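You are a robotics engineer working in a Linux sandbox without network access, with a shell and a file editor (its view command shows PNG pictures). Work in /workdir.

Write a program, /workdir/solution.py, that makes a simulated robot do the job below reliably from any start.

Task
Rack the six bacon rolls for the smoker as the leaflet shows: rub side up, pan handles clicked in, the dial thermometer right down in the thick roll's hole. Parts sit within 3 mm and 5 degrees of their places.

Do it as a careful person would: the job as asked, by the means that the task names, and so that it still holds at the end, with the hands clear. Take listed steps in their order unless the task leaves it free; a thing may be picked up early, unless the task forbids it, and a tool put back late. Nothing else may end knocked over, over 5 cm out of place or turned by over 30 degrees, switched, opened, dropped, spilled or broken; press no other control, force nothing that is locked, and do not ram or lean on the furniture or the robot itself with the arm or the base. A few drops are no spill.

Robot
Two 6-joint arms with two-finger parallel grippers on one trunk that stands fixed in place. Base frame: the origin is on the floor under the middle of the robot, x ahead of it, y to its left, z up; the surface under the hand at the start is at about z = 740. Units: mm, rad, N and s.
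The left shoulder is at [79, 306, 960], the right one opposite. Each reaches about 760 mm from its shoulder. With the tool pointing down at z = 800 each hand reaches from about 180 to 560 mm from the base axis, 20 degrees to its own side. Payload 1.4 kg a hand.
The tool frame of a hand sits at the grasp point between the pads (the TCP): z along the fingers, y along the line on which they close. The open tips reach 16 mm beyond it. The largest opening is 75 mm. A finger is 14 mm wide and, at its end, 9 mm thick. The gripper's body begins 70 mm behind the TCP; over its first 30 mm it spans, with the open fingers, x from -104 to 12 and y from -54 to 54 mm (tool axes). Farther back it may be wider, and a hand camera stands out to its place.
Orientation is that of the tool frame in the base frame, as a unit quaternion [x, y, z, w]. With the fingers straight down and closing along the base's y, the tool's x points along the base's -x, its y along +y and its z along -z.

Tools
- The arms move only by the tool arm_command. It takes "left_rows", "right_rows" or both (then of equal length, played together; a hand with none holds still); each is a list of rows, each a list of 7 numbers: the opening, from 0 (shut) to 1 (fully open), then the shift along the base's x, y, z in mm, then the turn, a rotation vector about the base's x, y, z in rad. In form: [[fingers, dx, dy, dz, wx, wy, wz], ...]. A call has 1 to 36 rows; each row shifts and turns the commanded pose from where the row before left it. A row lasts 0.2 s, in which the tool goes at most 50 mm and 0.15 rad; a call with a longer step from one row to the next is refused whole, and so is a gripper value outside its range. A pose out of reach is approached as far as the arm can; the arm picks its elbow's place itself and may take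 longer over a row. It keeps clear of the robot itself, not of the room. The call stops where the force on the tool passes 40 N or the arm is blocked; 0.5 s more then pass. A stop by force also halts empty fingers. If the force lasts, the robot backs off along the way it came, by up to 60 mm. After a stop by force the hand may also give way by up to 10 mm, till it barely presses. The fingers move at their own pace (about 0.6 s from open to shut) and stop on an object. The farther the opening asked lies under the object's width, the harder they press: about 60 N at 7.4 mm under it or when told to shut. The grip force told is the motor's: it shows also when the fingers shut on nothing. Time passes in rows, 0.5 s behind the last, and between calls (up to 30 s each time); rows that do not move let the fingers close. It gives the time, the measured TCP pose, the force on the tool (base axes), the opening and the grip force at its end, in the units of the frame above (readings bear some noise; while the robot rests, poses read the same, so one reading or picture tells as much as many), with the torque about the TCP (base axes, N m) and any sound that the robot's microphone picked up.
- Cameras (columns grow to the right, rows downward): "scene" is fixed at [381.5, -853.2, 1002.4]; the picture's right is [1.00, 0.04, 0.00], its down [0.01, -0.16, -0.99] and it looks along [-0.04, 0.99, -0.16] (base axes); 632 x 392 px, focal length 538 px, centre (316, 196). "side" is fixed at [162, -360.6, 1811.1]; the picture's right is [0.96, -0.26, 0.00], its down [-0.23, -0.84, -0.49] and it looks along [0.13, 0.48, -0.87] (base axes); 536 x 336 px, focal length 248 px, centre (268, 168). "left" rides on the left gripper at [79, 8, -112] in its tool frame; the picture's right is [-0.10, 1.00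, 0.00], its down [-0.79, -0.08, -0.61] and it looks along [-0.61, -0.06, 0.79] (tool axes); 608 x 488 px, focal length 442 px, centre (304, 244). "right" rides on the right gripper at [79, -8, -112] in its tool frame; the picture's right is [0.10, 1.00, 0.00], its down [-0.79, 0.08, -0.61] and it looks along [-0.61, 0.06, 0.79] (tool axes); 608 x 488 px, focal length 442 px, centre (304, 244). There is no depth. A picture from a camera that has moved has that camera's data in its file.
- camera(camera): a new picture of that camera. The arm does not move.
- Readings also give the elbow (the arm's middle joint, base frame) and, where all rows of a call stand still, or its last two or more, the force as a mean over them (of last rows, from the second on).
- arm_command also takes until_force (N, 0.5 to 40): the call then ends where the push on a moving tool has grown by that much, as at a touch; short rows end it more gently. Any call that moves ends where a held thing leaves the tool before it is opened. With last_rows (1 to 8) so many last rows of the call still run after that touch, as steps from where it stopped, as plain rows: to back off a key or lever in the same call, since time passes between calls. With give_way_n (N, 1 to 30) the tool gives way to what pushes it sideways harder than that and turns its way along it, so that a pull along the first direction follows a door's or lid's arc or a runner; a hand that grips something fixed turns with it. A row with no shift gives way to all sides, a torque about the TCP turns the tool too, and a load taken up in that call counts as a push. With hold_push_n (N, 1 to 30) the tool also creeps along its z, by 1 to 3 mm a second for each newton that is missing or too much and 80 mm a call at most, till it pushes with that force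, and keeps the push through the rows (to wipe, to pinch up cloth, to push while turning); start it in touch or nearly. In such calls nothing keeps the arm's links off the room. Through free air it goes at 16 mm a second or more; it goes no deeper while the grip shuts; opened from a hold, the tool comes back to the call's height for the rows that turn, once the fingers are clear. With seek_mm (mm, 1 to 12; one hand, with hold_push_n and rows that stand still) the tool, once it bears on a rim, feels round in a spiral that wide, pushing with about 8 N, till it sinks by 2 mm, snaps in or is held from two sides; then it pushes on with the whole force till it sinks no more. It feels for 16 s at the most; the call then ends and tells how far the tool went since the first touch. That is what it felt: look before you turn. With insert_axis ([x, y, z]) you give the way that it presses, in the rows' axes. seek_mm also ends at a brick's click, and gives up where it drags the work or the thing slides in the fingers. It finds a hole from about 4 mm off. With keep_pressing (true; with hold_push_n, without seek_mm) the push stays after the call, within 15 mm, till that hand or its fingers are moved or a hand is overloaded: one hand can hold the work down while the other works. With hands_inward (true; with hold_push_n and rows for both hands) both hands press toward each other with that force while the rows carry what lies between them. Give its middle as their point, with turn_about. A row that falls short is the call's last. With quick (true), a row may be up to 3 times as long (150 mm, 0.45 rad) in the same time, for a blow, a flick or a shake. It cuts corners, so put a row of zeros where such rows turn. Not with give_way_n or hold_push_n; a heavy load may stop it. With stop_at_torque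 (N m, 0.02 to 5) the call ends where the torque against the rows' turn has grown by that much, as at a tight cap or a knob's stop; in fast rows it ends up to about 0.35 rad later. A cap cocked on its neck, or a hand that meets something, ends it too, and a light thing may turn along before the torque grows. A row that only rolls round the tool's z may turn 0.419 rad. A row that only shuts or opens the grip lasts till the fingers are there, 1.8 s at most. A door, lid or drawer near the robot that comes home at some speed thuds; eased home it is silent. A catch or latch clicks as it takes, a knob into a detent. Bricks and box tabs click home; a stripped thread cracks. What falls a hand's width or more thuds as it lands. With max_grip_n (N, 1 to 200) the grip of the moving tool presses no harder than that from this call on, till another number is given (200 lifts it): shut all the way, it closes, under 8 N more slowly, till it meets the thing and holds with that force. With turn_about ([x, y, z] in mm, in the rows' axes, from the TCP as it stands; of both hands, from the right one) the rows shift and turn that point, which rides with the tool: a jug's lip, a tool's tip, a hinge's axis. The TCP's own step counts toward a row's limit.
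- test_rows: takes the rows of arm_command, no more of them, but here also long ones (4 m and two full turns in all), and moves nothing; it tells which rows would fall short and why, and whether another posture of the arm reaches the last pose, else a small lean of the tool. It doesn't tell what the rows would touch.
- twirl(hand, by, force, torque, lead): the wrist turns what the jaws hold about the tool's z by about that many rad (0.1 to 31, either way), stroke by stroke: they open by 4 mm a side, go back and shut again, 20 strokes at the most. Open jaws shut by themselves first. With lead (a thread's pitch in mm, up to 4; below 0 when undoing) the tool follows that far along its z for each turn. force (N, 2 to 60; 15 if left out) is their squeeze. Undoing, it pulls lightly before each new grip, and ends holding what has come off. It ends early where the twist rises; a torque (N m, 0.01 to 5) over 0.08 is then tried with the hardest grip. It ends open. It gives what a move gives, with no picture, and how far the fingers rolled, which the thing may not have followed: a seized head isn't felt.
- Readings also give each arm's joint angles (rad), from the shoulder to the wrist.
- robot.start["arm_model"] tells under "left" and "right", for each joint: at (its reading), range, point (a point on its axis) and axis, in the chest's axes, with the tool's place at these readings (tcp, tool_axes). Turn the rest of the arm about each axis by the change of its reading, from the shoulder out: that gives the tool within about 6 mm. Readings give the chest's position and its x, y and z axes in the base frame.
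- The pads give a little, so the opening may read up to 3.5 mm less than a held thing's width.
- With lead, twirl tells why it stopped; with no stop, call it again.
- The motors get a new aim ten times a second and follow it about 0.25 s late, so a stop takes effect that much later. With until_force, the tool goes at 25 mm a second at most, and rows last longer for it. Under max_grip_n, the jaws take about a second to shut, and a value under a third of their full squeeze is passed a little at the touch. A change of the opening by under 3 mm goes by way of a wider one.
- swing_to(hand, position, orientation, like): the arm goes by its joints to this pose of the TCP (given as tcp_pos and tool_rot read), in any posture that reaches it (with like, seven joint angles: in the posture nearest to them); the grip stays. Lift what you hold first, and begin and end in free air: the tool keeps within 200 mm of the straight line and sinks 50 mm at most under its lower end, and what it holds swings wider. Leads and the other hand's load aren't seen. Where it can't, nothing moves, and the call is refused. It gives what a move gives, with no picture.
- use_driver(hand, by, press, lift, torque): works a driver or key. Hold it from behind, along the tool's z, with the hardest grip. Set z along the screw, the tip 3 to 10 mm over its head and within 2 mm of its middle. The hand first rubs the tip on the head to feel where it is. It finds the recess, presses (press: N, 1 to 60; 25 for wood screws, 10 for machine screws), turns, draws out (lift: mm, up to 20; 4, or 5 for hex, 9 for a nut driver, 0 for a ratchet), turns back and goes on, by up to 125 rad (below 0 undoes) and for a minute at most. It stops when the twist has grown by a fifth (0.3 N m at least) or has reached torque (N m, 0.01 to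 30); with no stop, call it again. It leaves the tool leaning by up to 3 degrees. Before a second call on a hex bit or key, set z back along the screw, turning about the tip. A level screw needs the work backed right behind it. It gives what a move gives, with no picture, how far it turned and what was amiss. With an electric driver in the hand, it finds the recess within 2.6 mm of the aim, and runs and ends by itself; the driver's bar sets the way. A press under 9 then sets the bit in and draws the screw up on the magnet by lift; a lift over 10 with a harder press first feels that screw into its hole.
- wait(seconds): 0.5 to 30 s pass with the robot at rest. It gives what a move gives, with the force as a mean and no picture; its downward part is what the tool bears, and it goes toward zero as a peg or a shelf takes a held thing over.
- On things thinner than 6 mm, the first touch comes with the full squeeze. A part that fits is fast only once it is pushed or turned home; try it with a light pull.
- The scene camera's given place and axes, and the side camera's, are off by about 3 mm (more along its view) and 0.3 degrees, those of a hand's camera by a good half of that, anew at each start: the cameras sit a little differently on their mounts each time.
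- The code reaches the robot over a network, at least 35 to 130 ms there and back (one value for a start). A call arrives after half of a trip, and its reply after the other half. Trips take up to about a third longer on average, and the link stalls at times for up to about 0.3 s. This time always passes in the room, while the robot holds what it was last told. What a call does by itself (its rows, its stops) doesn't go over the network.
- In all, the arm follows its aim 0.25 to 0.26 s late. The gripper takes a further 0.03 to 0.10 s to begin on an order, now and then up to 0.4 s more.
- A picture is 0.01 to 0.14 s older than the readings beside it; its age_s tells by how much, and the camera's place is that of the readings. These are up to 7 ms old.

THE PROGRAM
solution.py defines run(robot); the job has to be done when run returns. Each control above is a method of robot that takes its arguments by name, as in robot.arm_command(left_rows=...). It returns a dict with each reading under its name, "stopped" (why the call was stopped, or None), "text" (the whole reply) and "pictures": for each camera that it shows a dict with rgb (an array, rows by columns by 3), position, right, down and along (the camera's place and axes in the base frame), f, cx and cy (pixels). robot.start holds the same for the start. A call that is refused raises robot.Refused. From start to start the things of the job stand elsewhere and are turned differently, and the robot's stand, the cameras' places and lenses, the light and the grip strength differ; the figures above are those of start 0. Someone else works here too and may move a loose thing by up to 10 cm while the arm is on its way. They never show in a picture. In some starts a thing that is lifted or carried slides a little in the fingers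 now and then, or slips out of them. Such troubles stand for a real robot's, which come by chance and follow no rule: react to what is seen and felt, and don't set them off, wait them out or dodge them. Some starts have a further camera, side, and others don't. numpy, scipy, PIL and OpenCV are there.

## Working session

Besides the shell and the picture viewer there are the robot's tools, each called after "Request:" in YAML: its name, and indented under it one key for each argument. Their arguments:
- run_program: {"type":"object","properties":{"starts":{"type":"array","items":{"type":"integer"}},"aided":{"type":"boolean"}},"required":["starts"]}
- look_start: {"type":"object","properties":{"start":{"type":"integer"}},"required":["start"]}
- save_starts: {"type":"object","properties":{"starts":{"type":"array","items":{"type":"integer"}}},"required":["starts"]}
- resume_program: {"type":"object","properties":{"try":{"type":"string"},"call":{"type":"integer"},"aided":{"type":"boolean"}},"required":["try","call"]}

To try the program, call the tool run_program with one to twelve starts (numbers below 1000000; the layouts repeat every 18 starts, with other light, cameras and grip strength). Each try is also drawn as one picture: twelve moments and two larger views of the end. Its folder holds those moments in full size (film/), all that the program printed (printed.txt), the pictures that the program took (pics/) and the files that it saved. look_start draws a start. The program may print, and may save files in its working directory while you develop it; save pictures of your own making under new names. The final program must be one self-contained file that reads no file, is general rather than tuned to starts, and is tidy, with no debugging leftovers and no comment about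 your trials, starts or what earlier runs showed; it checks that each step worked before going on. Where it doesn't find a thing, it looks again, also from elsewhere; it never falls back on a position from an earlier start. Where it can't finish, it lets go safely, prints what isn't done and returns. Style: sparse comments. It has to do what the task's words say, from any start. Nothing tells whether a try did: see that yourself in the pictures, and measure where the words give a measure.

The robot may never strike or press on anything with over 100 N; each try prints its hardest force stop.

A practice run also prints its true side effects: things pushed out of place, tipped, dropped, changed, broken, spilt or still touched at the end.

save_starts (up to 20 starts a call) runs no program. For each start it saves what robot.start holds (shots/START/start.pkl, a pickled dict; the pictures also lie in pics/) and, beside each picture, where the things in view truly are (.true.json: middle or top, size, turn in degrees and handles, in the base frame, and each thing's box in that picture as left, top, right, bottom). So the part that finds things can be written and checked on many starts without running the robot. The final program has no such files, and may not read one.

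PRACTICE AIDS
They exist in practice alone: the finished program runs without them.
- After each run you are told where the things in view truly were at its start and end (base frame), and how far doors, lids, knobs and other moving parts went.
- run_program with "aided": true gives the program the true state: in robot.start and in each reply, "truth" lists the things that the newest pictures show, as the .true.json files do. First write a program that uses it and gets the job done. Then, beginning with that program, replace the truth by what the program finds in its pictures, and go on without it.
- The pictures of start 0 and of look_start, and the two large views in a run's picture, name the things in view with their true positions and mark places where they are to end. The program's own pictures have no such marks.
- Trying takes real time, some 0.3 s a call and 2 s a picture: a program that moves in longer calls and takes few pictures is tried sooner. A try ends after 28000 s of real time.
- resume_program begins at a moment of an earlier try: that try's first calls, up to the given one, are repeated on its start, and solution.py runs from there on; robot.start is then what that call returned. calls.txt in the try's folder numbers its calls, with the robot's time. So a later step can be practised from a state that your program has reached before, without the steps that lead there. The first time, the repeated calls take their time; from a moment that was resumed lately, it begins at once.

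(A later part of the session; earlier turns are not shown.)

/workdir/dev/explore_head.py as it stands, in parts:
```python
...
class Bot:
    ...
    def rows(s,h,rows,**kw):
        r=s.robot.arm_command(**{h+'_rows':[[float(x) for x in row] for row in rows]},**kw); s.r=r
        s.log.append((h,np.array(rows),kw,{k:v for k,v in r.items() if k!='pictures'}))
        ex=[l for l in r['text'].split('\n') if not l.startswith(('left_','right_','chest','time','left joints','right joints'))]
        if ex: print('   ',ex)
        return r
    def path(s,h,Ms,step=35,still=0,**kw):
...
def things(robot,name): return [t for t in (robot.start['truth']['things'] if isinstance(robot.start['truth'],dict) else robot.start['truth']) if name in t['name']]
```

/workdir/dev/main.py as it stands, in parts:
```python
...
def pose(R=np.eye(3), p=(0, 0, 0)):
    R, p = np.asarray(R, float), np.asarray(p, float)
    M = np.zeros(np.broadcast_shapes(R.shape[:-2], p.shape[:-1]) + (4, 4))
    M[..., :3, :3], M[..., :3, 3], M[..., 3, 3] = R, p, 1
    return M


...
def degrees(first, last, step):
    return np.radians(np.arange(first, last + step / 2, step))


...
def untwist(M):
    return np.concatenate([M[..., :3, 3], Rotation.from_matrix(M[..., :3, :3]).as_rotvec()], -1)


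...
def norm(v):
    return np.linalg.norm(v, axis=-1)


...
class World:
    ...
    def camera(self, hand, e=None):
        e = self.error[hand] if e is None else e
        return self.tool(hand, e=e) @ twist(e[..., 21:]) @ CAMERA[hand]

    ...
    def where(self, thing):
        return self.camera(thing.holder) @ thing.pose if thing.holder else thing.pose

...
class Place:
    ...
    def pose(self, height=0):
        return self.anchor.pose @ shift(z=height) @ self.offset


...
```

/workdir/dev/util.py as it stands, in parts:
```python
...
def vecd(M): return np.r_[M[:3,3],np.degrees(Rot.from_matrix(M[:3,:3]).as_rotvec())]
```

Request:
resume_program:
  try: "011_start4"
  call: 52

```text
start 4: the program ran to its end; ended at 242 s after 139 calls; force stops 0; side effects: cradle rack is still touched; picture: runs/012_start4/film.png
truly, at the start (base frame, mm): blue drip pan middle [365.0, 42.0, 755.0], turned -90.0 degrees; wire cradle rack middle [279.0, -311.0, 763.0], turned -89.0 degrees; wire cradle rack middle [417.0, -308.0, 763.0], turned -89.0 degrees; slim bacon roll middle [285.0, 416.0, 768.0], turned -70.0 degrees; slim bacon roll middle [276.0, 342.0, 768.0], turned -92.0 degrees; slim bacon roll middle [281.0, 260.0, 768.0], turned -88.0 degrees; slim bacon roll middle [415.0, 262.0, 768.0], turned -91.0 degrees; slim bacon roll middle [415.0, 341.0, 768.0], turned -86.0 degrees; thick bacon roll middle [417.0, 424.0, 773.0], turned -90.0 degrees; dial meat thermometer middle [515.0, 256.0, 798.0], turned -89.0 degrees; red pan handle middle [511.0, -230.0, 795.0], turned 1.0 degrees; red pan handle middle [515.0, -380.0, 795.0], turned 1.0 degrees; rack board middle [377.0, -309.0, 758.0], turned -89.0 degrees; white meat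 board middle [378.0, 344.0, 780.0], turned -89.0 degrees
truly, at the end (base frame, mm): blue drip pan middle [365.0, 42.0, 755.0], turned -90.0 degrees; wire cradle rack middle [279.0, -311.0, 763.0], turned -89.0 degrees; wire cradle rack middle [427.0, 44.0, 793.0], turned 90.0 degrees; slim bacon roll middle [285.0, 416.0, 768.0], turned -70.0 degrees; slim bacon roll middle [276.0, 342.0, 768.0], turned -92.0 degrees; slim bacon roll middle [281.0, 260.0, 768.0], turned -88.0 degrees; slim bacon roll middle [415.0, 262.0, 768.0], turned -91.0 degrees; slim bacon roll middle [415.0, 341.0, 768.0], turned -86.0 degrees; thick bacon roll middle [417.0, 424.0, 773.0], turned -90.0 degrees; dial meat thermometer middle [515.0, 256.0, 798.0], turned -89.0 degrees; red pan handle middle [511.0, -230.0, 795.0], turned 1.0 degrees; red pan handle middle [515.0, -380.0, 795.0], turned 1.0 degrees; leaflet middle [670.0, -1.0, 873.0], turned -87.0 degrees; plywood work board middle [562.0, 11.0, 586.0], turned -93.0 degrees; white meat board middle [378.0, 344.0, 780.0], turned -89.0 degrees; rack board middle [377.0, -309.0, 758.0], turned -89.0 degrees
```

```bash
cd /workdir && cat runs/012_start4/notes.txt
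```

```text
['stopped', 'text', 'taken', 'pictures']
1 [  1.0   0.0   0.0] [  0.5   0.8   2.1] [  0.0   0.0   1.8] [  0.0   0.0   1.8] [  0.0   0.0   1.8]
1 [  1.0   0.0   0.0] [ -0.1  -0.1   1.5] [ -0.1   0.1   1.7] [ -0.1   0.1   1.8] [  0.0   0.1   1.8]
1 [  1.0   0.0   0.0] [  0.7  -0.6   1.5] [  0.8  -0.6   1.6] [  0.8  -0.6   1.6] [  0.8  -0.6   1.6]
1 [ -1.0   0.0   0.0] [ -0.1  -0.9   0.7] [ -0.2  -1.2   0.4] [ -0.2  -1.2   0.4] [ -0.2  -1.2   0.5]
1 [ -1.0   0.0   0.0] [ -0.8  -1.7  -0.9] [ -0.9  -1.8  -1.0] [ -0.9  -1.8  -1.0] [ -0.9  -1.8  -0.9]
1 [ -1.0   0.0   0.0] [  0.1  -1.8  -0.9] [  0.1  -1.8  -0.9] [  0.1  -1.8  -0.9] [  0.1  -1.8  -0.8]
1 [  0.0   0.5   0.0] [  0.1  -2.3  -0.8] [  1.4  -0.9   1.0] [  1.5  -0.8   1.1] [  1.5  -0.8   1.1]
1 [  0.0   0.5   0.0] [  1.5  -1.3   1.1] [  1.5  -1.3   1.1] [  1.5  -1.3   1.1] [  1.6  -1.2   1.1]
1 [  0.0   0.5   0.0] [  2.3  -0.8   1.2] [  2.5  -0.7   1.6] [  2.5  -0.7   1.6] [  2.5  -0.6   1.6]
1 [  0.0  -0.5   0.0] [  2.5  -0.1   1.6] [  2.5  -0.1   1.6] [  2.5  -0.1   1.6] [  2.5  -0.1   1.5]
1 [  0.0  -0.5   0.0] [  2.5   0.4   1.5] [  2.5   0.4   1.5] [  2.5   0.4   1.5] [  2.6   0.4   1.5]
1 [  0.0  -0.5   0.0] [  1.9   0.3   1.0] [  1.9   0.2   0.9] [  1.8   0.2   1.0] [  1.8   0.2   1.0]
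1 [  0.0   0.0  -4.0] [  1.5   0.5   2.6] [  1.5   0.4   2.6] [  1.5   0.4   2.5] [  1.4   0.4   2.4]
1 [  0.0   0.0  -4.0] [  0.7  -0.7   0.6] [  0.6  -0.8   0.6] [  0.6  -0.8   0.6] [  0.6  -0.8   0.6]
1 [  0.0   0.0   1.0] [  1.2  -1.0   0.0] [  1.2  -1.0   0.1] [  1.2  -0.9   0.1] [  1.2  -0.7  -0.1]
1 [  0.0   0.0   1.0] [  0.8  -0.6  -0.9] [  0.9  -0.5  -0.7] [  0.9  -0.4  -0.7] [  1.0  -0.4  -0.6]
1 [  0.0   0.0   6.0] [  0.3  -1.6  -1.2] [  0.3  -1.6  -1.2] [  0.4  -1.5  -1.2] [  0.4  -1.5  -1.1]
4 [  1.0   0.0   0.0] [  1.2  -0.1   1.9] [  1.2  -0.2   1.8] [  1.2  -0.2   1.8] [  1.2  -0.2   1.8]
4 [  1.0   0.0   0.0] [  0.5   0.4   1.6] [  0.5   0.4   1.6] [  0.5   0.4   1.6] [  0.5   0.4   1.6]
4 [  1.0   0.0   0.0] [  0.7   1.0   0.9] [  0.6   0.8   0.3] [  0.5   0.8   0.3] [  0.5   0.7   0.3]
4 [ -1.0   0.0   0.0] [ -0.9  -0.3  -1.0] [ -1.0  -0.3  -1.2] [ -1.0  -0.3  -1.1] [ -1.0  -0.3  -1.1]
4 [ -1.0   0.0   0.0] [ -1.0  -0.8  -0.6] [ -1.1  -0.8  -0.7] [ -1.1  -0.8  -0.7] [ -1.1  -0.8  -0.7]
4 [ -1.0   0.0   0.0] [  0.1  -0.5   0.5] [  0.1  -0.5   0.4] [  0.1  -0.6   0.4] [  0.0  -0.6   0.5]
4 [  0.0   0.5   0.0] [ -0.4  -0.6   0.4] [ -0.3  -0.6   0.5] [ -0.3  -0.6   0.5] [ -0.3  -0.6   0.6]
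4 [  0.0   0.5   0.0] [  0.0  -1.0   0.2] [ -0.1  -1.0   0.2] [ -0.1  -1.0   0.2] [ -0.1  -1.0   0.2]
4 [  0.0   0.5   0.0] [  1.3   0.0   1.0] [  1.3   0.0   1.0] [  1.3   0.1   1.0] [  1.3   0.1   1.0]
4 [  0.0  -0.5   0.0] [  1.7   1.0   1.9] [  1.7   1.0   1.9] [  1.7   1.0   1.9] [  1.7   1.0   1.9]
4 [  0.0  -0.5   0.0] [  0.3  -0.7  -0.2] [  0.3  -0.7  -0.2] [  0.2  -0.7  -0.2] [  0.2  -0.7  -0.2]
4 [  0.0  -0.5   0.0] [  0.7  -0.1  -0.1] [  0.7  -0.1  -0.1] [  0.7  -0.1   0.0] [  0.7   0.0   0.0]
4 [  0.0   0.0  -4.0] [  0.2  -0.5   0.2] [  0.3  -0.4   0.5] [  0.3  -0.4   0.5] [  0.3  -0.4   0.5]
4 [  0.0   0.0  -4.0] [  1.5   0.2   2.8] [  1.5   0.1   2.7] [  1.5   0.1   2.6] [  1.4   0.1   2.6]
4 [  0.0   0.0   1.0] [  1.4   0.1   1.5] [  1.4   0.1   1.5] [  1.4   0.1   1.5] [  1.4   0.1   1.4]
4 [  0.0   0.0   1.0] [  1.2   0.2   0.7] [  1.2   0.2   0.6] [  1.2   0.3   0.7] [  1.2   0.3   0.7]
4 [  0.0   0.0   6.0] [  2.2   0.3   0.6] [  2.2   0.3   0.7] [  2.3   0.3   0.7] [  2.3   0.4   0.7]
```

```bash
cd /workdir && cat > tmp/t5.py <<'EOF'
import sys; sys.path.insert(0,'dev')
from replay import *
L=load('011_start4')
for n in (503,516,519,557,567,570,613,631,634):
    print(n,[(t['name'][:8],t['centre'],t['yaw'],t['tilt'],t['foot_top_z']) for t in byn(L,n)['truth'] if 'handle' in t['name'] or 'therm' in t['name'] or ('thick' in t['name'] and n<520)])
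for n,name,kw,r in L['calls']:
    if 563<=n<=569 or 628<=n<=633: print(n,np.array(kw['right_rows'])[:,:4].sum(0),len(kw['right_rows']),r['right_tcp_pos'],r['right_ft_force'],r['right_moment'],r['right_gripper_width'],[k for k in r if not k.startswith(('left','right','chest'))], r.get('heard'))
EOF
python tmp/t5.py
```

```text
503 [('thick ba', [304.0, 43.0, 781.0], -89.0, 0, [758.0, 804.0]), ('dial mea', [301.0, 42.0, 847.0], -58.0, 2, [806.0, 888.0]), ('red pan ', [511.0, -230.0, 795.0], 1.0, 0, [754.0, 835.0]), ('red pan ', [515.0, -380.0, 795.0], 1.0, 0, [754.0, 835.0])]
516 [('thick ba', [304.0, 43.0, 781.0], -89.0, 0, [758.0, 803.0]), ('dial mea', [303.0, 43.0, 810.0], -59.0, 2, [769.0, 851.0]), ('red pan ', [511.0, -230.0, 795.0], 1.0, 0, [754.0, 835.0]), ('red pan ', [515.0, -380.0, 795.0], 1.0, 0, [754.0, 835.0])]
519 [('thick ba', [304.0, 43.0, 781.0], -89.0, 0, [758.0, 804.0]), ('dial mea', [303.0, 44.0, 810.0], -59.0, 3, [768.0, 852.0]), ('red pan ', [511.0, -230.0, 795.0], 1.0, 0, [754.0, 835.0]), ('red pan ', [515.0, -380.0, 795.0], 1.0, 0, [754.0, 835.0])]
557 [('dial mea', [303.0, 44.0, 810.0], -59.0, 3, [768.0, 852.0]), ('red pan ', [361.0, 180.0, 817.0], 90.0, 2, [774.0, 860.0]), ('red pan ', [515.0, -380.0, 795.0], 1.0, 0, [754.0, 835.0])]
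567 [('dial mea', [303.0, 44.0, 810.0], -59.0, 3, [768.0, 853.0]), ('red pan ', [365.0, 181.0, 789.0], 90.0, 0, [748.0, 830.0]), ('red pan ', [515.0, -380.0, 795.0], 1.0, 0, [754.0, 835.0])]
570 [('dial mea', [303.0, 44.0, 810.0], -59.0, 3, [768.0, 853.0]), ('red pan ', [365.0, 181.0, 789.0], 90.0, 0, [748.0, 829.0]), ('red pan ', [515.0, -380.0, 795.0], 1.0, 0, [754.0, 835.0])]
613 [('dial mea', [303.0, 44.0, 810.0], -59.0, 3, [768.0, 853.0]), ('red pan ', [365.0, 181.0, 789.0], 90.0, 0, [748.0, 829.0]), ('red pan ', [362.0, -96.0, 820.0], -88.0, 4, [776.0, 864.0])]
631 [('dial mea', [303.0, 44.0, 810.0], -59.0, 3, [768.0, 853.0]), ('red pan ', [365.0, 181.0, 789.0], 90.0, 0, [748.0, 829.0]), ('red pan ', [365.0, -97.0, 789.0], -89.0, 0, [748.0, 830.0])]
634 [('dial mea', [303.0, 44.0, 810.0], -59.0, 3, [768.0, 853.0]), ('red pan ', [365.0, 181.0, 789.0], 90.0, 0, [748.0, 829.0]), ('red pan ', [365.0, -97.0, 789.0], -90.0, 0, [748.0, 830.0])]
563 [ 0.   -2.06  0.13 -4.85] 2 [357.2, 190.3, 842.9] [2.3, 2.7, 0.5] [0.03, -0.08, -0.02] 17.5 ['stopped', 'text', 'time'] None
564 [ 0.   -0.35 -0.86 -5.04] 2 [356.9, 190.3, 839.2] [0.0, -1.8, 0.0] [0.01, -0.03, 0.01] 17.5 ['stopped', 'text', 'time'] None
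565 [ 0.   -0.04 -0.85 -5.33] 2 [357.4, 190.3, 836.1] [2.6, 3.0, 5.7] [-0.04, 0.24, -0.01] 17.5 ['stopped', 'text', 'time'] None
566 [ 0.   -0.53 -0.84 -6.23] 2 [359.0, 190.4, 833.7] [3.3, 0.1, 4.5] [-0.13, 0.28, -0.02] 17.8 ['stopped', 'text', 'time', 'heard'] snap
568 [0.38 0.   0.   0.  ] 1 [359.7, 190.2, 833.4] [0.1, 1.1, 0.2] [-0.02, -0.02, 0.03] 28.5 ['stopped', 'text', 'time'] None
569 [  2.69  -0.01 -11.08  58.83] 7 [351.7, 175.4, 882.5] [2.9, 1.6, 0.1] [-0.01, -0.01, 0.02] 28.5 ['stopped', 'text', 'time', 'heard'] pop
628 [ 0.    0.61  0.35 -5.1 ] 2 [360.6, -89.6, 830.7] [1.6, -0.5, 10.8] [-0.11, 0.19, -0.24] 17.3 ['stopped', 'text', 'time'] None
629 [ 0.   -0.38 -1.07 -5.69] 2 [362.8, -90.1, 828.2] [-1.6, -2.6, 16.2] [0.06, -0.15, -0.25] 17.3 ['stopped', 'text', 'time', 'heard'] snap
630 [ 0.   -2.58 -0.58 -7.19] 2 [360.8, -90.7, 826.0] [1.1, -4.1, 26.5] [0.05, -0.15, -0.26] 17.3 ['stopped', 'text', 'time'] None
632 [0.38 0.   0.   0.  ] 1 [362.4, -90.9, 829.1] [0.7, 1.0, -0.4] [-0.01, 0.04, 0.03] 28.1 ['stopped', 'text', 'time'] None
633 [ 3.02 -0.06 -1.01 60.1 ] 8 [360.2, -90.9, 872.1] [0.2, 0.0, -1.1] [0.0, 0.0, -0.01] 28.1 ['stopped', 'text', 'time'] None
```

```bash
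cd /workdir && cat > tmp/t3.py <<'EOF'
import sys; sys.path.insert(0,'dev')
from replay import *
L=load('011_start4'); 
def rd(r,h): return pose(Rotation.from_quat(r[h+'_tool_rot']).as_matrix(), r[h+'_tcp_pos'])
st=pickle.load(open('shots/4/start.pkl','rb'))
cmd={h:rd(st,h) for h in SIDE}
np.set_printoptions(precision=1,suppress=True,linewidth=220,formatter={'float':lambda x:f'{x:5.1f}'})
for n,name,kw,r in L['calls']:
    h='left' if 'left_rows' in kw else 'right'; rows=np.array(kw[h+'_rows']); c0=cmd[h]
    for row in rows: cmd[h]=pose(Rotation.from_rotvec(row[4:]).as_matrix()@cmd[h][:3,:3],cmd[h][:3,3]+row[1:4])
    R=rd(r,h)
    if 80<=n<=90 or 120<=n<=126 or 512<=n<=520 or 562<=n<=573 or 626<=n<=636 or 30<=n<=40:
        print(n,h[0],len(rows),round(rows[0,0],2),'dc',cmd[h][:3,3]-c0[:3,3],'c-m',cmd[h][:3,3]-R[:3,3],np.degrees(untwist(cmd[h]@inv(R))[3:]),'F',np.array(r[h+'_ft_force']),r['time'],r['stopped'])
print([r['text'] for n,_,_,r in L['calls'] if n==568][0][-300:])
EOF
python tmp/t3.py
```

```text
30 r 1 0.96 dc [ -1.3   0.1  -1.0] c-m [  0.7  -0.5   0.6] [ -0.1  -0.0   0.0] F [  1.5  -0.4   0.7] 67.3 None
32 r 1 0.96 dc [  0.9   0.2  -0.0] c-m [  0.5  -0.4  -0.4] [ -0.3  -0.1  -0.1] F [ -0.2   0.1  -0.1] 68.3 None
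33 r 1 0.96 dc [ -0.2   0.1  -1.0] c-m [  0.3  -0.3  -1.0] [ -0.2  -0.2  -0.4] F [  0.0  -0.3  -0.6] 69.1 None
34 r 1 0.0 dc [  0.0   0.0   0.0] c-m [  0.2  -1.0  -1.2] [ -0.1  -0.2  -0.1] F [  1.0  -1.2   0.0] 70.7 None
35 r 2 0.0 dc [ -0.0   0.0  11.6] c-m [  2.1  -0.5   0.0] [ -0.1  -0.4  -0.0] F [  0.1  -1.1  -1.6] 71.7 None
36 r 4 0.0 dc [  2.0   0.5  12.9] c-m [  0.9   0.2   1.3] [ -0.0  -0.1  -0.1] F [  0.5   0.4  -2.3] 73.1 None
37 r 4 0.0 dc [ -1.2   0.7  13.0] c-m [  1.0   0.3   1.3] [  0.0  -0.1  -0.0] F [ -0.4  -0.4  -2.9] 74.5 None
39 r 36 0.0 dc [  2.4 354.5  26.2] c-m [  2.3  -0.8  -1.0] [  0.0  -0.1   0.2] F [ -2.9  -3.0  -1.1] 82.7 None
40 r 1 0.0 dc [  2.0   2.1 -12.4] c-m [  1.4  -1.0  -1.4] [  0.0  -0.1   0.1] F [ -0.1  -0.5  -1.0] 83.5 None
80 r 1 0.0 dc [  0.3   1.2  -3.3] c-m [  2.1  -0.4  -0.7] [  0.2  -0.1   0.2] F [ -1.5  -1.0  -0.3] 113.7 None
81 r 2 0.0 dc [  0.7  -0.3  -4.5] c-m [  1.5  -0.6  -0.9] [  0.1  -0.1   0.3] F [  2.7   3.0  -0.9] 114.7 None
82 r 2 0.0 dc [ -0.6  -0.2  -4.2] c-m [  1.2  -1.0  -3.4] [ -0.0  -0.1   0.3] F [  1.0   1.2   3.4] 115.7 None
83 r 2 0.0 dc [ -0.3  -0.3  -6.5] c-m [  1.1  -1.5  -8.0] [ -0.2  -0.0   0.3] F [  3.9   2.7  10.6] 116.7 None
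85 r 1 0.9 dc [  0.0   0.0   0.0] c-m [  0.9  -2.3  -9.5] [ -0.2   0.0   0.3] F [  0.1  -0.6   0.1] 118.7 None
86 r 7 0.9 dc [ -0.5  -0.3  59.9] c-m [  0.8  -0.8  -1.9] [  0.1   0.1  -0.1] F [ -0.8  -1.6   0.3] 120.7 None
88 r 13 0.96 dc [-145.7 -359.3  20.9] c-m [  1.9  -0.9  -1.0] [ -0.0  -0.1   0.2] F [  1.3   0.1   0.7] 124.2 None
90 r 7 0.96 dc [  2.9  -0.7 -40.4] c-m [  0.8  -0.9  -2.8] [ -0.1   0.2   0.0] F [ -1.0   1.8   0.9] 126.4 None
120 r 2 0.0 dc [ -0.1   0.2  -4.9] c-m [  0.5  -1.3  -2.3] [ -0.0   0.1  -0.2] F [ -0.8  -1.4   0.5] 153.5 None
121 r 2 0.0 dc [  0.2  -0.5  -4.3] c-m [  0.8  -1.6  -5.9] [ -0.2   0.1  -0.3] F [  3.1   3.0   7.1] 154.5 None
122 r 2 0.0 dc [  0.3  -0.3  -7.6] c-m [  0.4  -1.0 -11.4] [ -0.0   0.2  -0.2] F [ -1.7  -0.5  15.2] 155.5 None
124 r 1 0.9 dc [  0.0   0.0   0.0] c-m [  0.5  -1.8 -13.6] [ -0.2   0.2  -0.3] F [ -0.1  -0.7  -0.6] 157.5 None
125 r 8 0.9 dc [ -0.2  -0.2  60.1] c-m [ -0.4  -0.7  -1.6] [ -0.2   0.2  -0.2] F [  0.0   1.2  -2.0] 159.7 None
512 l 1 0.0 dc [  0.1   0.0  -2.3] c-m [ -1.1  -2.0  -2.6] [ -0.5   0.2   0.0] F [  0.4  -0.1   0.3] 546.9 None
513 l 2 0.0 dc [ -0.1  -0.6  -5.1] c-m [ -1.5  -2.6  -3.3] [ -0.5   0.2  -0.1] F [ -0.4   0.5   0.8] 547.9 None
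514 l 2 0.0 dc [ -0.4  -0.7  -4.7] c-m [ -0.9  -2.4  -5.4] [ -0.6   0.2   0.1] F [  1.3  -1.8   8.1] 548.9 None
515 l 2 0.0 dc [  0.7   0.2  -6.1] c-m [ -0.7  -3.3 -10.0] [ -0.6   0.3   0.3] F [ -1.2  -1.1  18.8] 549.9 None
517 l 1 0.75 dc [  0.0   0.0   0.0] c-m [  0.3  -3.7  -3.3] [ -0.5  -0.1   0.2] F [ -0.4   0.5   0.0] 551.8 None
518 l 8 0.75 dc [ -1.2   1.2  60.0] c-m [ -0.3  -1.6  -2.9] [ -0.3   0.0   0.3] F [ -0.9   1.5   0.1] 553.9 None
520 l 13 0.75 dc [-44.2 376.2  97.4] c-m [  0.3  -2.0  -3.5] [ -0.1  -0.1  -0.3] F [ -0.4  -0.6  -1.7] 558.3 None
562 r 1 0.0 dc [ -1.2  -0.4  -3.8] c-m [ -5.5   0.0  -1.8] [ -0.2   0.9   0.0] F [ -0.4  -1.6  -1.1] 600.4 None
563 r 2 0.0 dc [ -2.1   0.1  -4.8] c-m [ -5.9  -0.8  -2.8] [ -0.5   1.1   0.2] F [  2.3   2.7   0.5] 601.4 None
564 r 2 0.0 dc [ -0.4  -0.9  -5.0] c-m [ -5.9  -1.7  -4.2] [ -0.8   1.2   0.4] F [  0.0  -1.8   0.0] 602.5 None
565 r 2 0.0 dc [ -0.0  -0.9  -5.3] c-m [ -6.5  -2.5  -6.4] [ -1.4   1.4   0.7] F [  2.6   3.0   5.7] 603.5 None
566 r 2 0.0 dc [ -0.5  -0.8  -6.2] c-m [ -8.6  -3.5 -10.2] [ -2.0   1.7   0.9] F [  3.3   0.1   4.5] 604.5 None
568 r 1 0.38 dc [  0.0   0.0   0.0] c-m [ -9.3  -3.3  -9.9] [ -2.0   1.9   1.1] F [  0.1   1.1   0.2] 606.6 None
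569 r 7 0.38 dc [ -0.0 -11.1  58.8] c-m [ -1.3   0.5  -0.2] [  0.1   0.0   0.3] F [  2.9   1.6   0.1] 608.6 None
571 r 18 0.44 dc [164.0 -556.3  25.0] c-m [  0.8   1.4  -1.0] [ -0.1  -0.1  -0.1] F [ -3.6   0.4  -0.6] 614.0 None
573 r 7 0.44 dc [  1.8   0.2 -42.8] c-m [ -1.8  -0.3  -1.8] [ -0.1  -0.1  -0.1] F [ -0.3  -0.4  -0.3] 616.2 None
626 r 2 0.0 dc [  1.4   0.3  -5.8] c-m [  1.5   4.0  -2.8] [  0.9  -0.3   0.9] F [ -0.6   0.4   1.9] 664.4 None
627 r 1 0.0 dc [  0.6   0.3  -3.0] c-m [  2.2   4.3  -3.9] [  1.1  -0.7   1.5] F [ -0.9  -1.3   4.3] 665.2 None
628 r 2 0.0 dc [  0.6   0.3  -5.1] c-m [  1.8   3.2  -5.6] [  0.7  -0.1   1.5] F [  1.6  -0.5  10.8] 666.5 None
629 r 2 0.0 dc [ -0.4  -1.1  -5.7] c-m [ -0.8   2.7  -8.7] [  0.3   0.0   1.3] F [ -1.6  -2.6  16.2] 667.5 None
630 r 2 0.0 dc [ -2.6  -0.6  -7.2] c-m [ -1.4   2.7 -13.7] [  0.1   0.3   1.0] F [  1.1  -4.1  26.5] 668.5 None
632 r 1 0.38 dc [  0.0   0.0   0.0] c-m [ -3.0   2.9 -16.8] [  0.1   0.7   1.4] F [  0.7   1.0  -0.4] 671.8 None
633 r 8 0.38 dc [ -0.1  -1.0  60.1] c-m [ -0.9   1.9   0.3] [  0.1   0.1   0.2] F [  0.2   0.0  -1.1] 674.0 None
635 l 1 0.75 dc [  0.4  -0.0  -0.9] c-m [ -0.1  -0.7  -4.1] [  0.0  -0.2  -0.3] F [ -0.8  -0.2  -0.2] 675.8 None
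636 r 12 0.38 dc [-100.3 -339.2 127.9] c-m [  0.8   2.7  -1.7] [  0.2   0.2  -0.2] F [  0.2   0.4  -1.2] 678.8 None
th: 28.5
right_gripper_force: 0.2
right_joint angles: [1.04, 1.023, 0.0, 0.915, 0.787, 1.861, 1.042]
right_elbow: [181.5, -89.4, 1099.1]
right joints allow a turn about the tool's z of: [0.873, -0.524]
chest position: [0.1, -0.0, 960.0]
chest axes: [[1.0, 0.0, 0.0], [0.0, 1.0, 0.0], [0.0, 0.0, 1.0]]
```

```bash
cd /workdir && cat > solution.py <<'EOF'
import numpy as np
np.set_printoptions(precision=1,suppress=True,linewidth=200,formatter={'float':lambda x:f'{x:5.1f}'})
def run(robot):
    h='right'; f=open('notes.txt','w')
    def go(d,w=(0,0,0),g=0,pic=False,**k):
        r=robot.arm_command(right_rows=[[g,*map(float,d),*map(float,w)]],**k)
        t=[(t['centre'],t['tilt'],t['foot_top_z']) for t in robot.camera(camera='right')['truth'] if 'handle' in t['name'] or 'pan' in t['name']] if pic or r.get('heard') else ''
        print(np.array(d,float),np.array(r['right_tcp_pos']),np.array(r['right_ft_force']),r.get('heard'),r['stopped'],t,file=f); return r
    go((1.4,-2,11),np.radians([-.1,-.3,-1]),pic=True)
    for rep in range(2):
        for _ in range(14):
            if go((0,0,1.5)).get('heard'): break
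        go((0,0,0),pic=True)
        for _ in range(24):
            if go((0,0,-1.5)).get('heard'): break
        go((0,0,0),pic=True)
    for _ in range(8):
        if go((0,1.5,0)).get('heard'): break
    go((0,0,0),pic=True)
EOF
```

```text
(no output)
```

Request:
resume_program:
  try: "011_start4"
  call: 630
  aided: true

```text
start 4: the program ran to its end; ended at 703 s after 55 calls; force stops 0; side effects: pan handle is still touched; picture: runs/013_start4/film.png
truly, at the start (base frame, mm): blue drip pan middle [365.0, 42.0, 755.0], turned -90.0 degrees; wire cradle rack middle [279.0, -311.0, 763.0], turned -89.0 degrees; wire cradle rack middle [417.0, -308.0, 763.0], turned -89.0 degrees; slim bacon roll middle [285.0, 416.0, 768.0], turned -70.0 degrees; slim bacon roll middle [276.0, 342.0, 768.0], turned -92.0 degrees; slim bacon roll middle [281.0, 260.0, 768.0], turned -88.0 degrees; slim bacon roll middle [415.0, 262.0, 768.0], turned -91.0 degrees; slim bacon roll middle [415.0, 341.0, 768.0], turned -86.0 degrees; thick bacon roll middle [417.0, 424.0, 773.0], turned -90.0 degrees; dial meat thermometer middle [515.0, 256.0, 798.0], turned -89.0 degrees; red pan handle middle [511.0, -230.0, 795.0], turned 1.0 degrees; red pan handle middle [515.0, -380.0, 795.0], turned 1.0 degrees; rack board middle [377.0, -309.0, 758.0], turned -89.0 degrees; white meat board middle [378.0, 344.0, 780.0], turned -89.0 degrees
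truly, at the end (base frame, mm): blue drip pan middle [365.0, 42.0, 755.0], turned -90.0 degrees; wire cradle rack middle [304.0, 43.0, 757.0], turned -91.0 degrees; wire cradle rack middle [426.0, 43.0, 757.0], turned 90.0 degrees; slim bacon roll middle [427.0, -35.0, 776.0], turned -90.0 degrees; slim bacon roll middle [305.0, -34.0, 776.0], turned -90.0 degrees; slim bacon roll middle [425.0, 43.0, 776.0], turned -90.0 degrees; slim bacon roll middle [306.0, 122.0, 776.0], turned -90.0 degrees; slim bacon roll middle [427.0, 122.0, 776.0], turned -90.0 degrees; thick bacon roll middle [305.0, 43.0, 781.0], turned -90.0 degrees; dial meat thermometer middle [304.0, 44.0, 810.0], turned -59.0 degrees; red pan handle middle [365.0, 181.0, 789.0], turned 90.0 degrees; red pan handle middle [365.0, -96.0, 789.0], turned -90.0 degrees; rack board middle [377.0, -309.0, 758.0], turned -89.0 degrees; leaflet middle [670.0, -1.0, 873.0], turned -87.0 degrees; white meat board middle [378.0, 344.0, 780.0], turned -89.0 degrees; plywood work board middle [562.0, 11.0, 586.0], turned -93.0 degrees
```

```bash
cd /workdir && cat runs/013_start4/notes.txt
```

```text
[  1.4  -2.0  11.0] [363.0 -90.5 828.5] [  1.2   0.2  10.3] None None [([365.0, 42.0, 755.0], 0, [740.0, 770.0]), ([365.0, 181.0, 789.0], 0, [748.0, 830.0]), ([365.0, -97.0, 789.0], 0, [748.0, 830.0])]
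[  0.0   0.0   1.5] [363.0 -89.8 829.0] [  1.7  -0.8   6.5] None None 
[  0.0   0.0   1.5] [363.2 -89.8 829.3] [ -1.6  -1.3   1.8] None None 
[  0.0   0.0   1.5] [363.3 -90.3 830.1] [  1.4   0.8   1.0] None None 
[  0.0   0.0   1.5] [363.5 -89.9 830.7] [ -0.8  -0.8  -0.3] pop None [([365.0, 42.0, 755.0], 0, [740.0, 770.0]), ([365.0, 181.0, 789.0], 0, [748.0, 830.0]), ([365.0, -97.0, 790.0], 0, [749.0, 831.0])]
[  0.0   0.0   0.0] [363.5 -89.9 830.6] [ -1.5  -1.5   0.3] None None [([365.0, 42.0, 755.0], 0, [740.0, 770.0]), ([365.0, 181.0, 789.0], 0, [748.0, 830.0]), ([365.0, -97.0, 790.0], 0, [749.0, 831.0])]
[  0.0   0.0  -1.5] [363.5 -90.0 830.3] [  0.3  -0.5   1.0] None None 
[  0.0   0.0  -1.5] [363.2 -89.9 829.3] [  1.8  -0.5   3.2] snap None [([365.0, 42.0, 755.0], 0, [740.0, 770.0]), ([365.0, 181.0, 789.0], 0, [748.0, 830.0]), ([365.0, -97.0, 789.0], 0, [748.0, 830.0])]
[  0.0   0.0   0.0] [363.3 -89.9 829.3] [  1.2  -1.0   3.0] None None [([365.0, 42.0, 755.0], 0, [740.0, 770.0]), ([365.0, 181.0, 789.0], 0, [748.0, 830.0]), ([365.0, -97.0, 789.0], 0, [748.0, 830.0])]
[  0.0   0.0   1.5] [363.3 -89.9 829.6] [  1.7  -0.8   1.6] None None 
[  0.0   0.0   1.5] [363.3 -89.8 829.7] [  1.5  -0.5  -0.8] pop None [([365.0, 42.0, 755.0], 0, [740.0, 770.0]), ([365.0, 181.0, 789.0], 0, [748.0, 830.0]), ([365.0, -97.0, 789.0], 0, [748.0, 830.0])]
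[  0.0   0.0   0.0] [363.2 -89.8 829.7] [  1.0  -0.3  -0.8] None None [([365.0, 42.0, 755.0], 0, [740.0, 770.0]), ([365.0, 181.0, 789.0], 0, [748.0, 830.0]), ([365.0, -97.0, 789.0], 0, [748.0, 830.0])]
[  0.0   0.0  -1.5] [363.5 -89.7 829.5] [  2.2  -0.3   3.0] None None 
[  0.0   0.0  -1.5] [363.7 -90.4 829.1] [ -0.1   0.3   3.5] None None 
[  0.0   0.0  -1.5] [363.5 -90.3 828.7] [ -0.3  -0.4   5.2] None None 
[  0.0   0.0  -1.5] [363.4 -90.2 828.5] [  1.7  -0.1   7.8] None None 
[  0.0   0.0  -1.5] [363.2 -90.2 827.9] [  1.6  -0.1  13.7] None None 
[  0.0   0.0  -1.5] [363.4 -90.4 827.8] [ -0.4  -1.3  14.0] None None 
[  0.0   0.0  -1.5] [363.1 -90.3 827.4] [  2.2  -1.1  18.7] None None 
[  0.0   0.0  -1.5] [363.2 -90.4 827.2] [ -1.1  -1.8  19.2] None None 
[  0.0   0.0  -1.5] [363.0 -90.2 826.9] [ -1.5  -1.9  21.8] None None 
[  0.0   0.0  -1.5] [362.9 -90.8 826.5] [  0.2  -1.4  25.0] None None 
[  0.0   0.0  -1.5] [362.4 -90.9 825.7] [ -1.3  -2.6  28.4] None None 
[  0.0   0.0  -1.5] [361.7 -91.4 824.8] [ -0.8  -2.6  27.2] None None 
[  0.0   0.0  -1.5] [360.6 -91.7 822.9] [ -0.8  -2.6  27.9] None None 
[  0.0   0.0  -1.5] [360.2 -92.3 821.4] [ -0.1  -2.0  29.5] None None 
[  0.0   0.0  -1.5] [360.0 -92.4 820.9] [  1.5  -0.9  33.7] None None 
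[  0.0   0.0  -1.5] [359.8 -92.2 820.5] [  0.6  -3.2  36.4] None None 
[  0.0   0.0  -1.5] [359.8 -92.2 820.0] [ -1.7  -2.2  37.4] None None 
[  0.0   0.0  -1.5] [359.5 -92.1 819.6] [ -0.5  -3.3  39.2] None None 
[  0.0   0.0  -1.5] [359.6 -92.3 818.4] [  0.4  -2.1  38.6] None None 
[  0.0   0.0  -1.5] [359.9 -92.4 817.2] [  0.1  -3.0  38.1] None None 
[  0.0   0.0  -1.5] [359.5 -92.4 816.0] [  1.4  -3.2  37.8] None None 
[  0.0   0.0  -1.5] [359.7 -92.5 814.0] [  1.0  -2.5  39.1] None None 
[  0.0   0.0  -1.5] [359.6 -92.1 812.5] [  0.1  -3.0  38.8] None None 
[  0.0   0.0  -1.5] [359.5 -92.2 811.0] [ -1.3  -3.3  37.8] None None 
[  0.0   0.0   0.0] [359.5 -92.2 811.0] [  0.5  -3.3  37.7] None None [([365.0, 42.0, 755.0], 0, [740.0, 770.0]), ([365.0, 181.0, 789.0], 0, [748.0, 830.0]), ([365.0, -97.0, 789.0], 0, [748.0, 830.0])]
[  0.0   1.5   0.0] [359.4 -91.7 810.6] [ -0.3  -4.4  37.4] None None 
[  0.0   1.5   0.0] [359.3 -91.2 810.6] [  0.3  -4.2  38.2] None None 
[  0.0   1.5   0.0] [359.0 -90.8 810.1] [  1.0  -4.2  38.2] None None 
[  0.0   1.5   0.0] [358.9 -90.3 810.1] [ -0.4  -4.1  36.1] None None 
[  0.0   1.5   0.0] [359.1 -90.2 810.2] [  0.4  -4.9  36.4] None None 
[  0.0   1.5   0.0] [359.1 -89.8 810.2] [  1.7  -5.5  36.3] None None 
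[  0.0   1.5   0.0] [358.8 -89.6 810.0] [  0.8  -4.4  37.5] None None 
[  0.0   1.5   0.0] [358.7 -89.3 810.0] [  1.4  -3.9  37.2] None None 
[  0.0   0.0   0.0] [358.7 -89.3 810.0] [  1.3  -5.1  36.7] None None [([365.0, 42.0, 755.0], 0, [740.0, 770.0]), ([365.0, 181.0, 789.0], 0, [748.0, 830.0]), ([365.0, -96.0, 789.0], 2, [748.0, 830.0])]
```

```bash
cd /workdir && cat > solution.py <<'EOF'
import numpy as np
np.set_printoptions(precision=1,suppress=True,linewidth=200,formatter={'float':lambda x:f'{x:5.1f}'})
def run(robot):
    h='right'; f=open('notes.txt','w'); c=np.array(robot.start['right_tcp_pos'])+(-1.4,2.7,-13.7); log=[]
    def go(d,w=(0,0,0),g=0,pic=False,**k):
        c[:]+=d
        r=robot.arm_command(right_rows=[[g,*map(float,d),*map(float,w)]],**k); m=np.array(r['right_tcp_pos'])
        t=[(t['centre'],t['tilt'],t['foot_top_z']) for t in robot.camera(camera='right')['truth'] if 'handle' in t['name']][-1] if pic else ''
        hd=[l for l in r['text'].split('\n') if 'heard' in l]
        print(f"{m[2]:.1f}/{c[2]-m[2]:.1f}/{r['right_ft_force'][2]:.1f}",*hd,t,end=' | ',file=f); return r
    def say(s): print('\n'+s,end=': ',file=f)
    go((1.4,-2,11),np.radians([-.1,-.3,-1]))
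    def pull():
        say('pull')
        for _ in range(20):
            if go((0,0,1)).get('heard'): break
    def push(extra):
        say('push')
        for _ in range(20):
            if go((0,0,-1)).get('heard'): break
        for _ in range(extra): go((0,0,-1))
    for extra in (0,3,10):
        pull(); say('lift'); go((0,0,2)); go((0,0,3),pic=True); push(extra)
    say('open'); go((0,0,8)); go((0,0,0),g=.45,pic=True); say('close'); go((0,0,0),g=0,max_grip_n=15,pic=True)
    pull(); go((0,0,0),pic=True); push(0)
EOF
```

```text
(no output)
```

Request:
resume_program:
  try: "011_start4"
  call: 630
  aided: true

```text
start 4: the program ran to its end; ended at 743 s after 99 calls; force stops 0; side effects: pan handle is still touched; picture: runs/014_start4/film.png
truly, at the start (base frame, mm): blue drip pan middle [365.0, 42.0, 755.0], turned -90.0 degrees; wire cradle rack middle [279.0, -311.0, 763.0], turned -89.0 degrees; wire cradle rack middle [417.0, -308.0, 763.0], turned -89.0 degrees; slim bacon roll middle [285.0, 416.0, 768.0], turned -70.0 degrees; slim bacon roll middle [276.0, 342.0, 768.0], turned -92.0 degrees; slim bacon roll middle [281.0, 260.0, 768.0], turned -88.0 degrees; slim bacon roll middle [415.0, 262.0, 768.0], turned -91.0 degrees; slim bacon roll middle [415.0, 341.0, 768.0], turned -86.0 degrees; thick bacon roll middle [417.0, 424.0, 773.0], turned -90.0 degrees; dial meat thermometer middle [515.0, 256.0, 798.0], turned -89.0 degrees; red pan handle middle [511.0, -230.0, 795.0], turned 1.0 degrees; red pan handle middle [515.0, -380.0, 795.0], turned 1.0 degrees; rack board middle [377.0, -309.0, 758.0], turned -89.0 degrees; white meat board middle [378.0, 344.0, 780.0], turned -89.0 degrees
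truly, at the end (base frame, mm): blue drip pan middle [365.0, 42.0, 755.0], turned -90.0 degrees; wire cradle rack middle [304.0, 43.0, 757.0], turned -91.0 degrees; wire cradle rack middle [426.0, 43.0, 757.0], turned 90.0 degrees; slim bacon roll middle [427.0, -35.0, 776.0], turned -90.0 degrees; slim bacon roll middle [305.0, -34.0, 776.0], turned -90.0 degrees; slim bacon roll middle [425.0, 43.0, 776.0], turned -90.0 degrees; slim bacon roll middle [306.0, 122.0, 776.0], turned -90.0 degrees; slim bacon roll middle [427.0, 122.0, 776.0], turned -90.0 degrees; thick bacon roll middle [305.0, 43.0, 781.0], turned -90.0 degrees; dial meat thermometer middle [304.0, 44.0, 810.0], turned -59.0 degrees; red pan handle middle [365.0, 181.0, 789.0], turned 90.0 degrees; red pan handle middle [365.0, -97.0, 789.0], turned -89.0 degrees; rack board middle [377.0, -309.0, 758.0], turned -89.0 degrees; white meat board middle [378.0, 344.0, 780.0], turned -89.0 degrees; leaflet middle [670.0, -1.0, 873.0], turned -87.0 degrees; plywood work board middle [562.0, 11.0, 586.0], turned -93.0 degrees
```

```bash
cd /workdir && cat runs/014_start4/notes.txt
```

```text
828.5/-5.6/10.3  | 
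pull: 828.9/-5.0/7.7  | 829.1/-4.2/2.7  | 829.5/-3.6/4.6  | 829.3/-2.4/1.5 heard: pop  | 
lift: 830.9/-2.0/-1.0  | 832.4/-0.5/-1.1 ([365.0, -97.0, 791.0], 0, [750.0, 832.0]) | 
push: 832.3/-1.4/-1.4  | 832.1/-2.2/-1.1  | 831.7/-2.8/-0.2  | 830.7/-2.8/1.1  | 830.2/-3.3/2.8  | 829.9/-4.0/4.3  | 829.9/-5.0/4.4  | 828.8/-4.9/6.7 heard: snap  | 
pull: 829.0/-4.1/5.8  | 829.2/-3.3/3.9  | 829.4/-2.5/1.2  | 829.6/-1.7/-2.4  | 829.7/-0.8/-0.6  | 830.1/-0.2/-4.8  | 830.5/0.4/-7.0  | 831.4/0.5/-1.5 heard: pop  | 
lift: 833.1/0.8/-2.1  | 836.1/0.8/-1.8 ([365.0, -97.0, 795.0], 0, [754.0, 836.0]) | 
push: 835.9/0.0/-1.7  | 835.2/-0.3/-0.2  | 834.7/-0.8/0.8  | 834.0/-1.1/0.6  | 834.0/-2.1/1.3  | 833.6/-2.7/1.3  | 832.2/-2.3/0.4  | 832.2/-3.3/1.2  | 830.9/-3.0/3.2  | 830.4/-3.5/3.0  | 830.0/-4.1/5.1  | 830.0/-5.1/4.6  | 829.1/-5.2/6.4 heard: snap  | 828.7/-5.8/10.4  | 828.7/-6.8/11.5  | 828.2/-7.3/15.6  | 
pull: 828.3/-6.4/10.6  | 828.3/-5.4/11.3  | 828.6/-4.7/9.2  | 828.7/-3.8/8.2  | 829.0/-3.1/4.2  | 829.0/-2.1/3.5  | 829.6/-1.7/4.3  | 829.9/-1.0/0.4  | 830.0/-0.1/-2.4  | 830.5/0.4/-8.0  | 832.1/-0.2/-1.8 heard: pop  | 
lift: 833.3/0.6/-0.8  | 835.4/1.5/-1.7 ([365.0, -97.0, 794.0], 0, [753.0, 835.0]) | 
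push: 835.3/0.6/-0.6  | 835.5/-0.6/1.4  | 835.2/-1.3/0.0  | 834.0/-1.1/-0.3  | 833.8/-1.9/-0.2  | 832.9/-2.0/0.4  | 831.8/-1.9/0.4  | 831.2/-2.3/0.1  | 831.2/-3.3/1.3  | 830.3/-3.4/2.7  | 830.0/-4.1/4.2  | 828.9/-4.0/2.2 heard: snap  | 828.5/-4.6/8.2  | 828.4/-5.5/8.5  | 828.6/-6.7/10.9  | 828.4/-7.5/13.9  | 827.7/-7.8/18.9  | 827.6/-8.7/17.7  | 827.3/-9.4/20.0  | 827.3/-10.4/20.7  | 827.0/-11.1/21.4  | 826.9/-12.0/23.8  | 
open: 828.6/-5.7/9.1  | 828.6/-5.7/-0.3 ([365.0, -97.0, 789.0], 0, [748.0, 830.0]) | 
close: 828.7/-5.8/-0.1 ([365.0, -97.0, 789.0], 0, [748.0, 830.0]) | 
pull: 828.3/-4.4/3.1  | 828.1/-3.2/3.6  | 828.6/-2.7/1.4  | 828.7/-1.8/0.4  | 828.9/-1.0/0.0  | 829.2/-0.3/-2.8  | 829.8/0.1/-0.6 heard: pop  | 829.8/0.1/-0.9 ([365.0, -97.0, 789.0], 0, [749.0, 830.0]) | 
push: 829.7/-0.8/1.7  | 829.9/-2.0/0.5  | 829.6/-2.7/2.4  | 829.3/-3.4/3.7  | 829.1/-4.2/3.7  | 827.7/-3.8/5.6 heard: snap  | 
```

```bash
cd /workdir && awk '/FILL far middle/,/FILL far left/' runs/011_start4/notes.txt | cut -c1-230 | tail -32;  cat > tmp/t5.py <<'EOF'
import sys; sys.path.insert(0,'dev')
from replay import *
L=load('011_start4')
for s in L['sees']:
    h=[i for i,t in enumerate(s['post']['things']) if t[2] and 'roll' in t[0]]
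    if h:
        w=restore(s['post']); t=w.things[h[0]]; pan=w.all(PAN)[0]; M=inv(pan.pose)@w.where(t)
        if abs(M[1,3])>100 or M[2,3]>55: continue
        u=min(s['truth'],key=lambda u:norm(np.array(u['centre'])-(365,42,740)-M[:3,3]))
        print(s['n'],vecd(M),np.array(u['centre'])-(365,42,740),u['yaw'],u['tilt'])
EOF
python tmp/t5.py
```

```text
     m#216 [-0.1  0.2 15.7 -0.2  0.4 -0.2] F [-2.1, 0.8, -1.3]
     m#217 [-0.1  0.3 14.8 -0.1  0.3  0.1] F [-0.3, 0.0, -1.1]
     m#218 [-0.4 -0.2 15.3 -0.1 -0.2 -0.1] F [1.9, -1.0, -2.1]
     m#219 [ 0.8 -0.1 16.5 -0.2 -0.2  0. ] F [3.8, -1.7, -2.6]
     m#220 [ 0.5 -0.2 17.7  0.2 -0.3 -0.2] F [2.3, -1.6, -3.1]
     m#221 [-0.   0.9 16.1  0.3 -0.   0.2] F [2.4, -0.8, -2.1]
     m#222 [-0.1 -0.4 16.3 -0.1  0.3  0.1] F [-1.6, 1.0, -1.0]
 #223 l 0.6s slim2 0.83/0.8 (0.6,-2.1,-1.0;0,2), slim4 0.78/0.9 (0.9,-1.0,0.3;0,-1), rack0 0.89/0.3
     m#224 [-0.2 -0.2 15.1  0.1  0.2  0.1] F [0.9, -0.9, -1.2]
     m#225 [-0.9  0.  16.5 -0.1 -0.  -0.2] F [-3.5, 1.5, -0.8]
     m#226 [ 0.4 -0.6 16.6 -0.3 -0.1 -0.1] F [-1.0, 1.2, -0.6]
     m#227 [ 0.3  0.1 15.5  0.3  0.2 -0.1] F [-3.9, 2.7, -1.1]
     m#228 [-0.6  0.7 15.2  0.2  0.1  0.3] F [3.0, -2.2, -1.5]
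     m#229 [-0.9  0.3 15.5 -0.1 -0.1  0. ] F [0.6, -0.6, -1.6]
     m#230 [ 1.3 -0.8 17.6 -0.4 -0.5  0.1] F [-1.0, 0.2, -1.8]
 #231 l 0.5s slim2 0.82/0.8 (0.5,-2.0,-0.8;-0,2), slim4 0.76/0.9 (1.3,-1.2,-0.0;0,1), rack0 0.90/0.3
     m#232 [-0.   0.2 15.4  0.2 -0.  -0.2] F [-2.5, 1.6, -1.6]
     m#233 [ 0.7  0.4 16.   0.3  0.1 -0.1] F [-1.1, 0.6, -1.3]
     m#234 [-0.8  0.8 15.4 -0.  -0.  -0.1] F [4.2, -2.7, -3.2]
     m#235 [ 0.8 -0.5 16.2 -0.1 -0.  -0.2] F [-0.5, 1.5, -0.5]
     m#236 [ 0.3 -0.2 16.5 -0.  -0.   0.3] F [-0.5, 0.7, -0.8]
     m#237 [-0.4 -0.3 15.8  0.1  0.1  0.1] F [0.1, 0.9, -0.3]
     m#238 [-0.2 -0.6 16.   0.1  0.2  0.1] F [-1.4, 0.2, -0.2]
     m#239 [-0.7  0.1 12.5 -0.1  0.1 -0.2] F [1.7, -0.7, -0.9]
     m#240 [-0.3  0.1  9.6 -0.2 -0.  -0.2] F [-0.9, 0.4, -1.4]
     m#241 [-0.2  0.2  3.  -0.1 -0.1  0.1] F [-0.9, 0.5, -0.7]
     m#242 [ 0.2 -0.4  0.7  0.3  0.1  0.1] F [-3.7, 1.9, 1.8]
     m#243 [ 0.3 -0.3 -0.2 -0.3 -0.1  0.1] F [3.0, -0.9, 7.0]
 #244 l 0.5s slim2 0.84/0.6 (0.5,-1.9,-0.7;-0,2), slim4 0.78/0.9 (0.5,-1.6,-0.5;0,0), rack0 0.89/0.3
 #247 l 0.5s slim2 0.81/0.9 (0.4,-2.9,-0.6;-0,2), slim4 0.83/1.0 (0.6,-1.8,-0.4;-0,1), rack0 0.93/0.4
  => off [ 1.2  0.2 -0.4 -1.3 -0.  -0.3]
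FILL far left roll
158 [ 61.   -76.89  50.68   0.04   0.12   0.14] [ 60. -76.  51.] -90.0 1
166 [ 59.74 -76.87  52.43   0.11   0.61  -0.05] [ 58. -75.  52.] -90.0 0
174 [ 59.25 -76.44  51.2    0.26   0.41  -0.03] [ 58. -75.  51.] -90.0 0
188 [ 59.56 -77.48  33.14  -0.73   0.1    0.12] [ 62. -77.  36.] -90.0 1
215 [60.9   0.78 51.01  0.13  0.13  0.16] [60.  2. 51.] -90.0 1
223 [60.91 -0.03 51.32 -0.03  0.31  0.15] [60.  1. 51.] -90.0 1
231 [62.31 -0.25 52.96 -0.3  -0.43  0.12] [61.  1. 53.] -90.0 0
244 [61.53  0.43 35.45 -0.36  0.07  0.11] [61.  2. 36.] -90.0 0
280 [59.06 78.87 49.31 -0.15  0.23 -0.01] [59. 80. 48.] -90.0 1
288 [62.09 77.31 50.51  0.01  0.01 -0.16] [63. 79. 50.] -90.0 1
296 [61.52 77.62 52.51  0.01  0.12 -0.15] [62. 79. 51.] -90.0 1
306 [60.72 78.03 36.04 -0.42  0.45 -0.01] [62. 80. 36.] -90.0 0
335 [-59.47 -76.85  50.73  -0.02   0.14   0.07] [-60. -76.  48.] -90.0 2
343 [-60.61 -77.78  51.18  -0.08   0.06   0.15] [-59. -76.  49.] -90.0 2
350 [-59.95 -77.42  51.29  -0.19  -0.04   0.07] [-59. -76.  49.] -90.0 2
363 [-61.62 -77.94  36.82   0.1    0.35  -0.07] [-59. -76.  36.] -90.0 2
389 [-59.5   77.92  51.55  -0.15  -0.12   0.08] [-58.  79.  50.] -90.0 0
397 [-59.96  79.28  51.57   0.07  -0.13   0.06] [-59.  81.  49.] -89.0 1
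405 [-60.32  78.33  51.27  -0.3    0.01   0.19] [-59.  80.  49.] -89.0 0
415 [-60.06  78.09  38.08  -0.04   0.03  -0.14] [-59.  79.  36.] -90.0 1
466 [-60.7    0.22  41.58  -0.4   -0.05  -0.02] [-61.   1.  41.] -90.0 1
```

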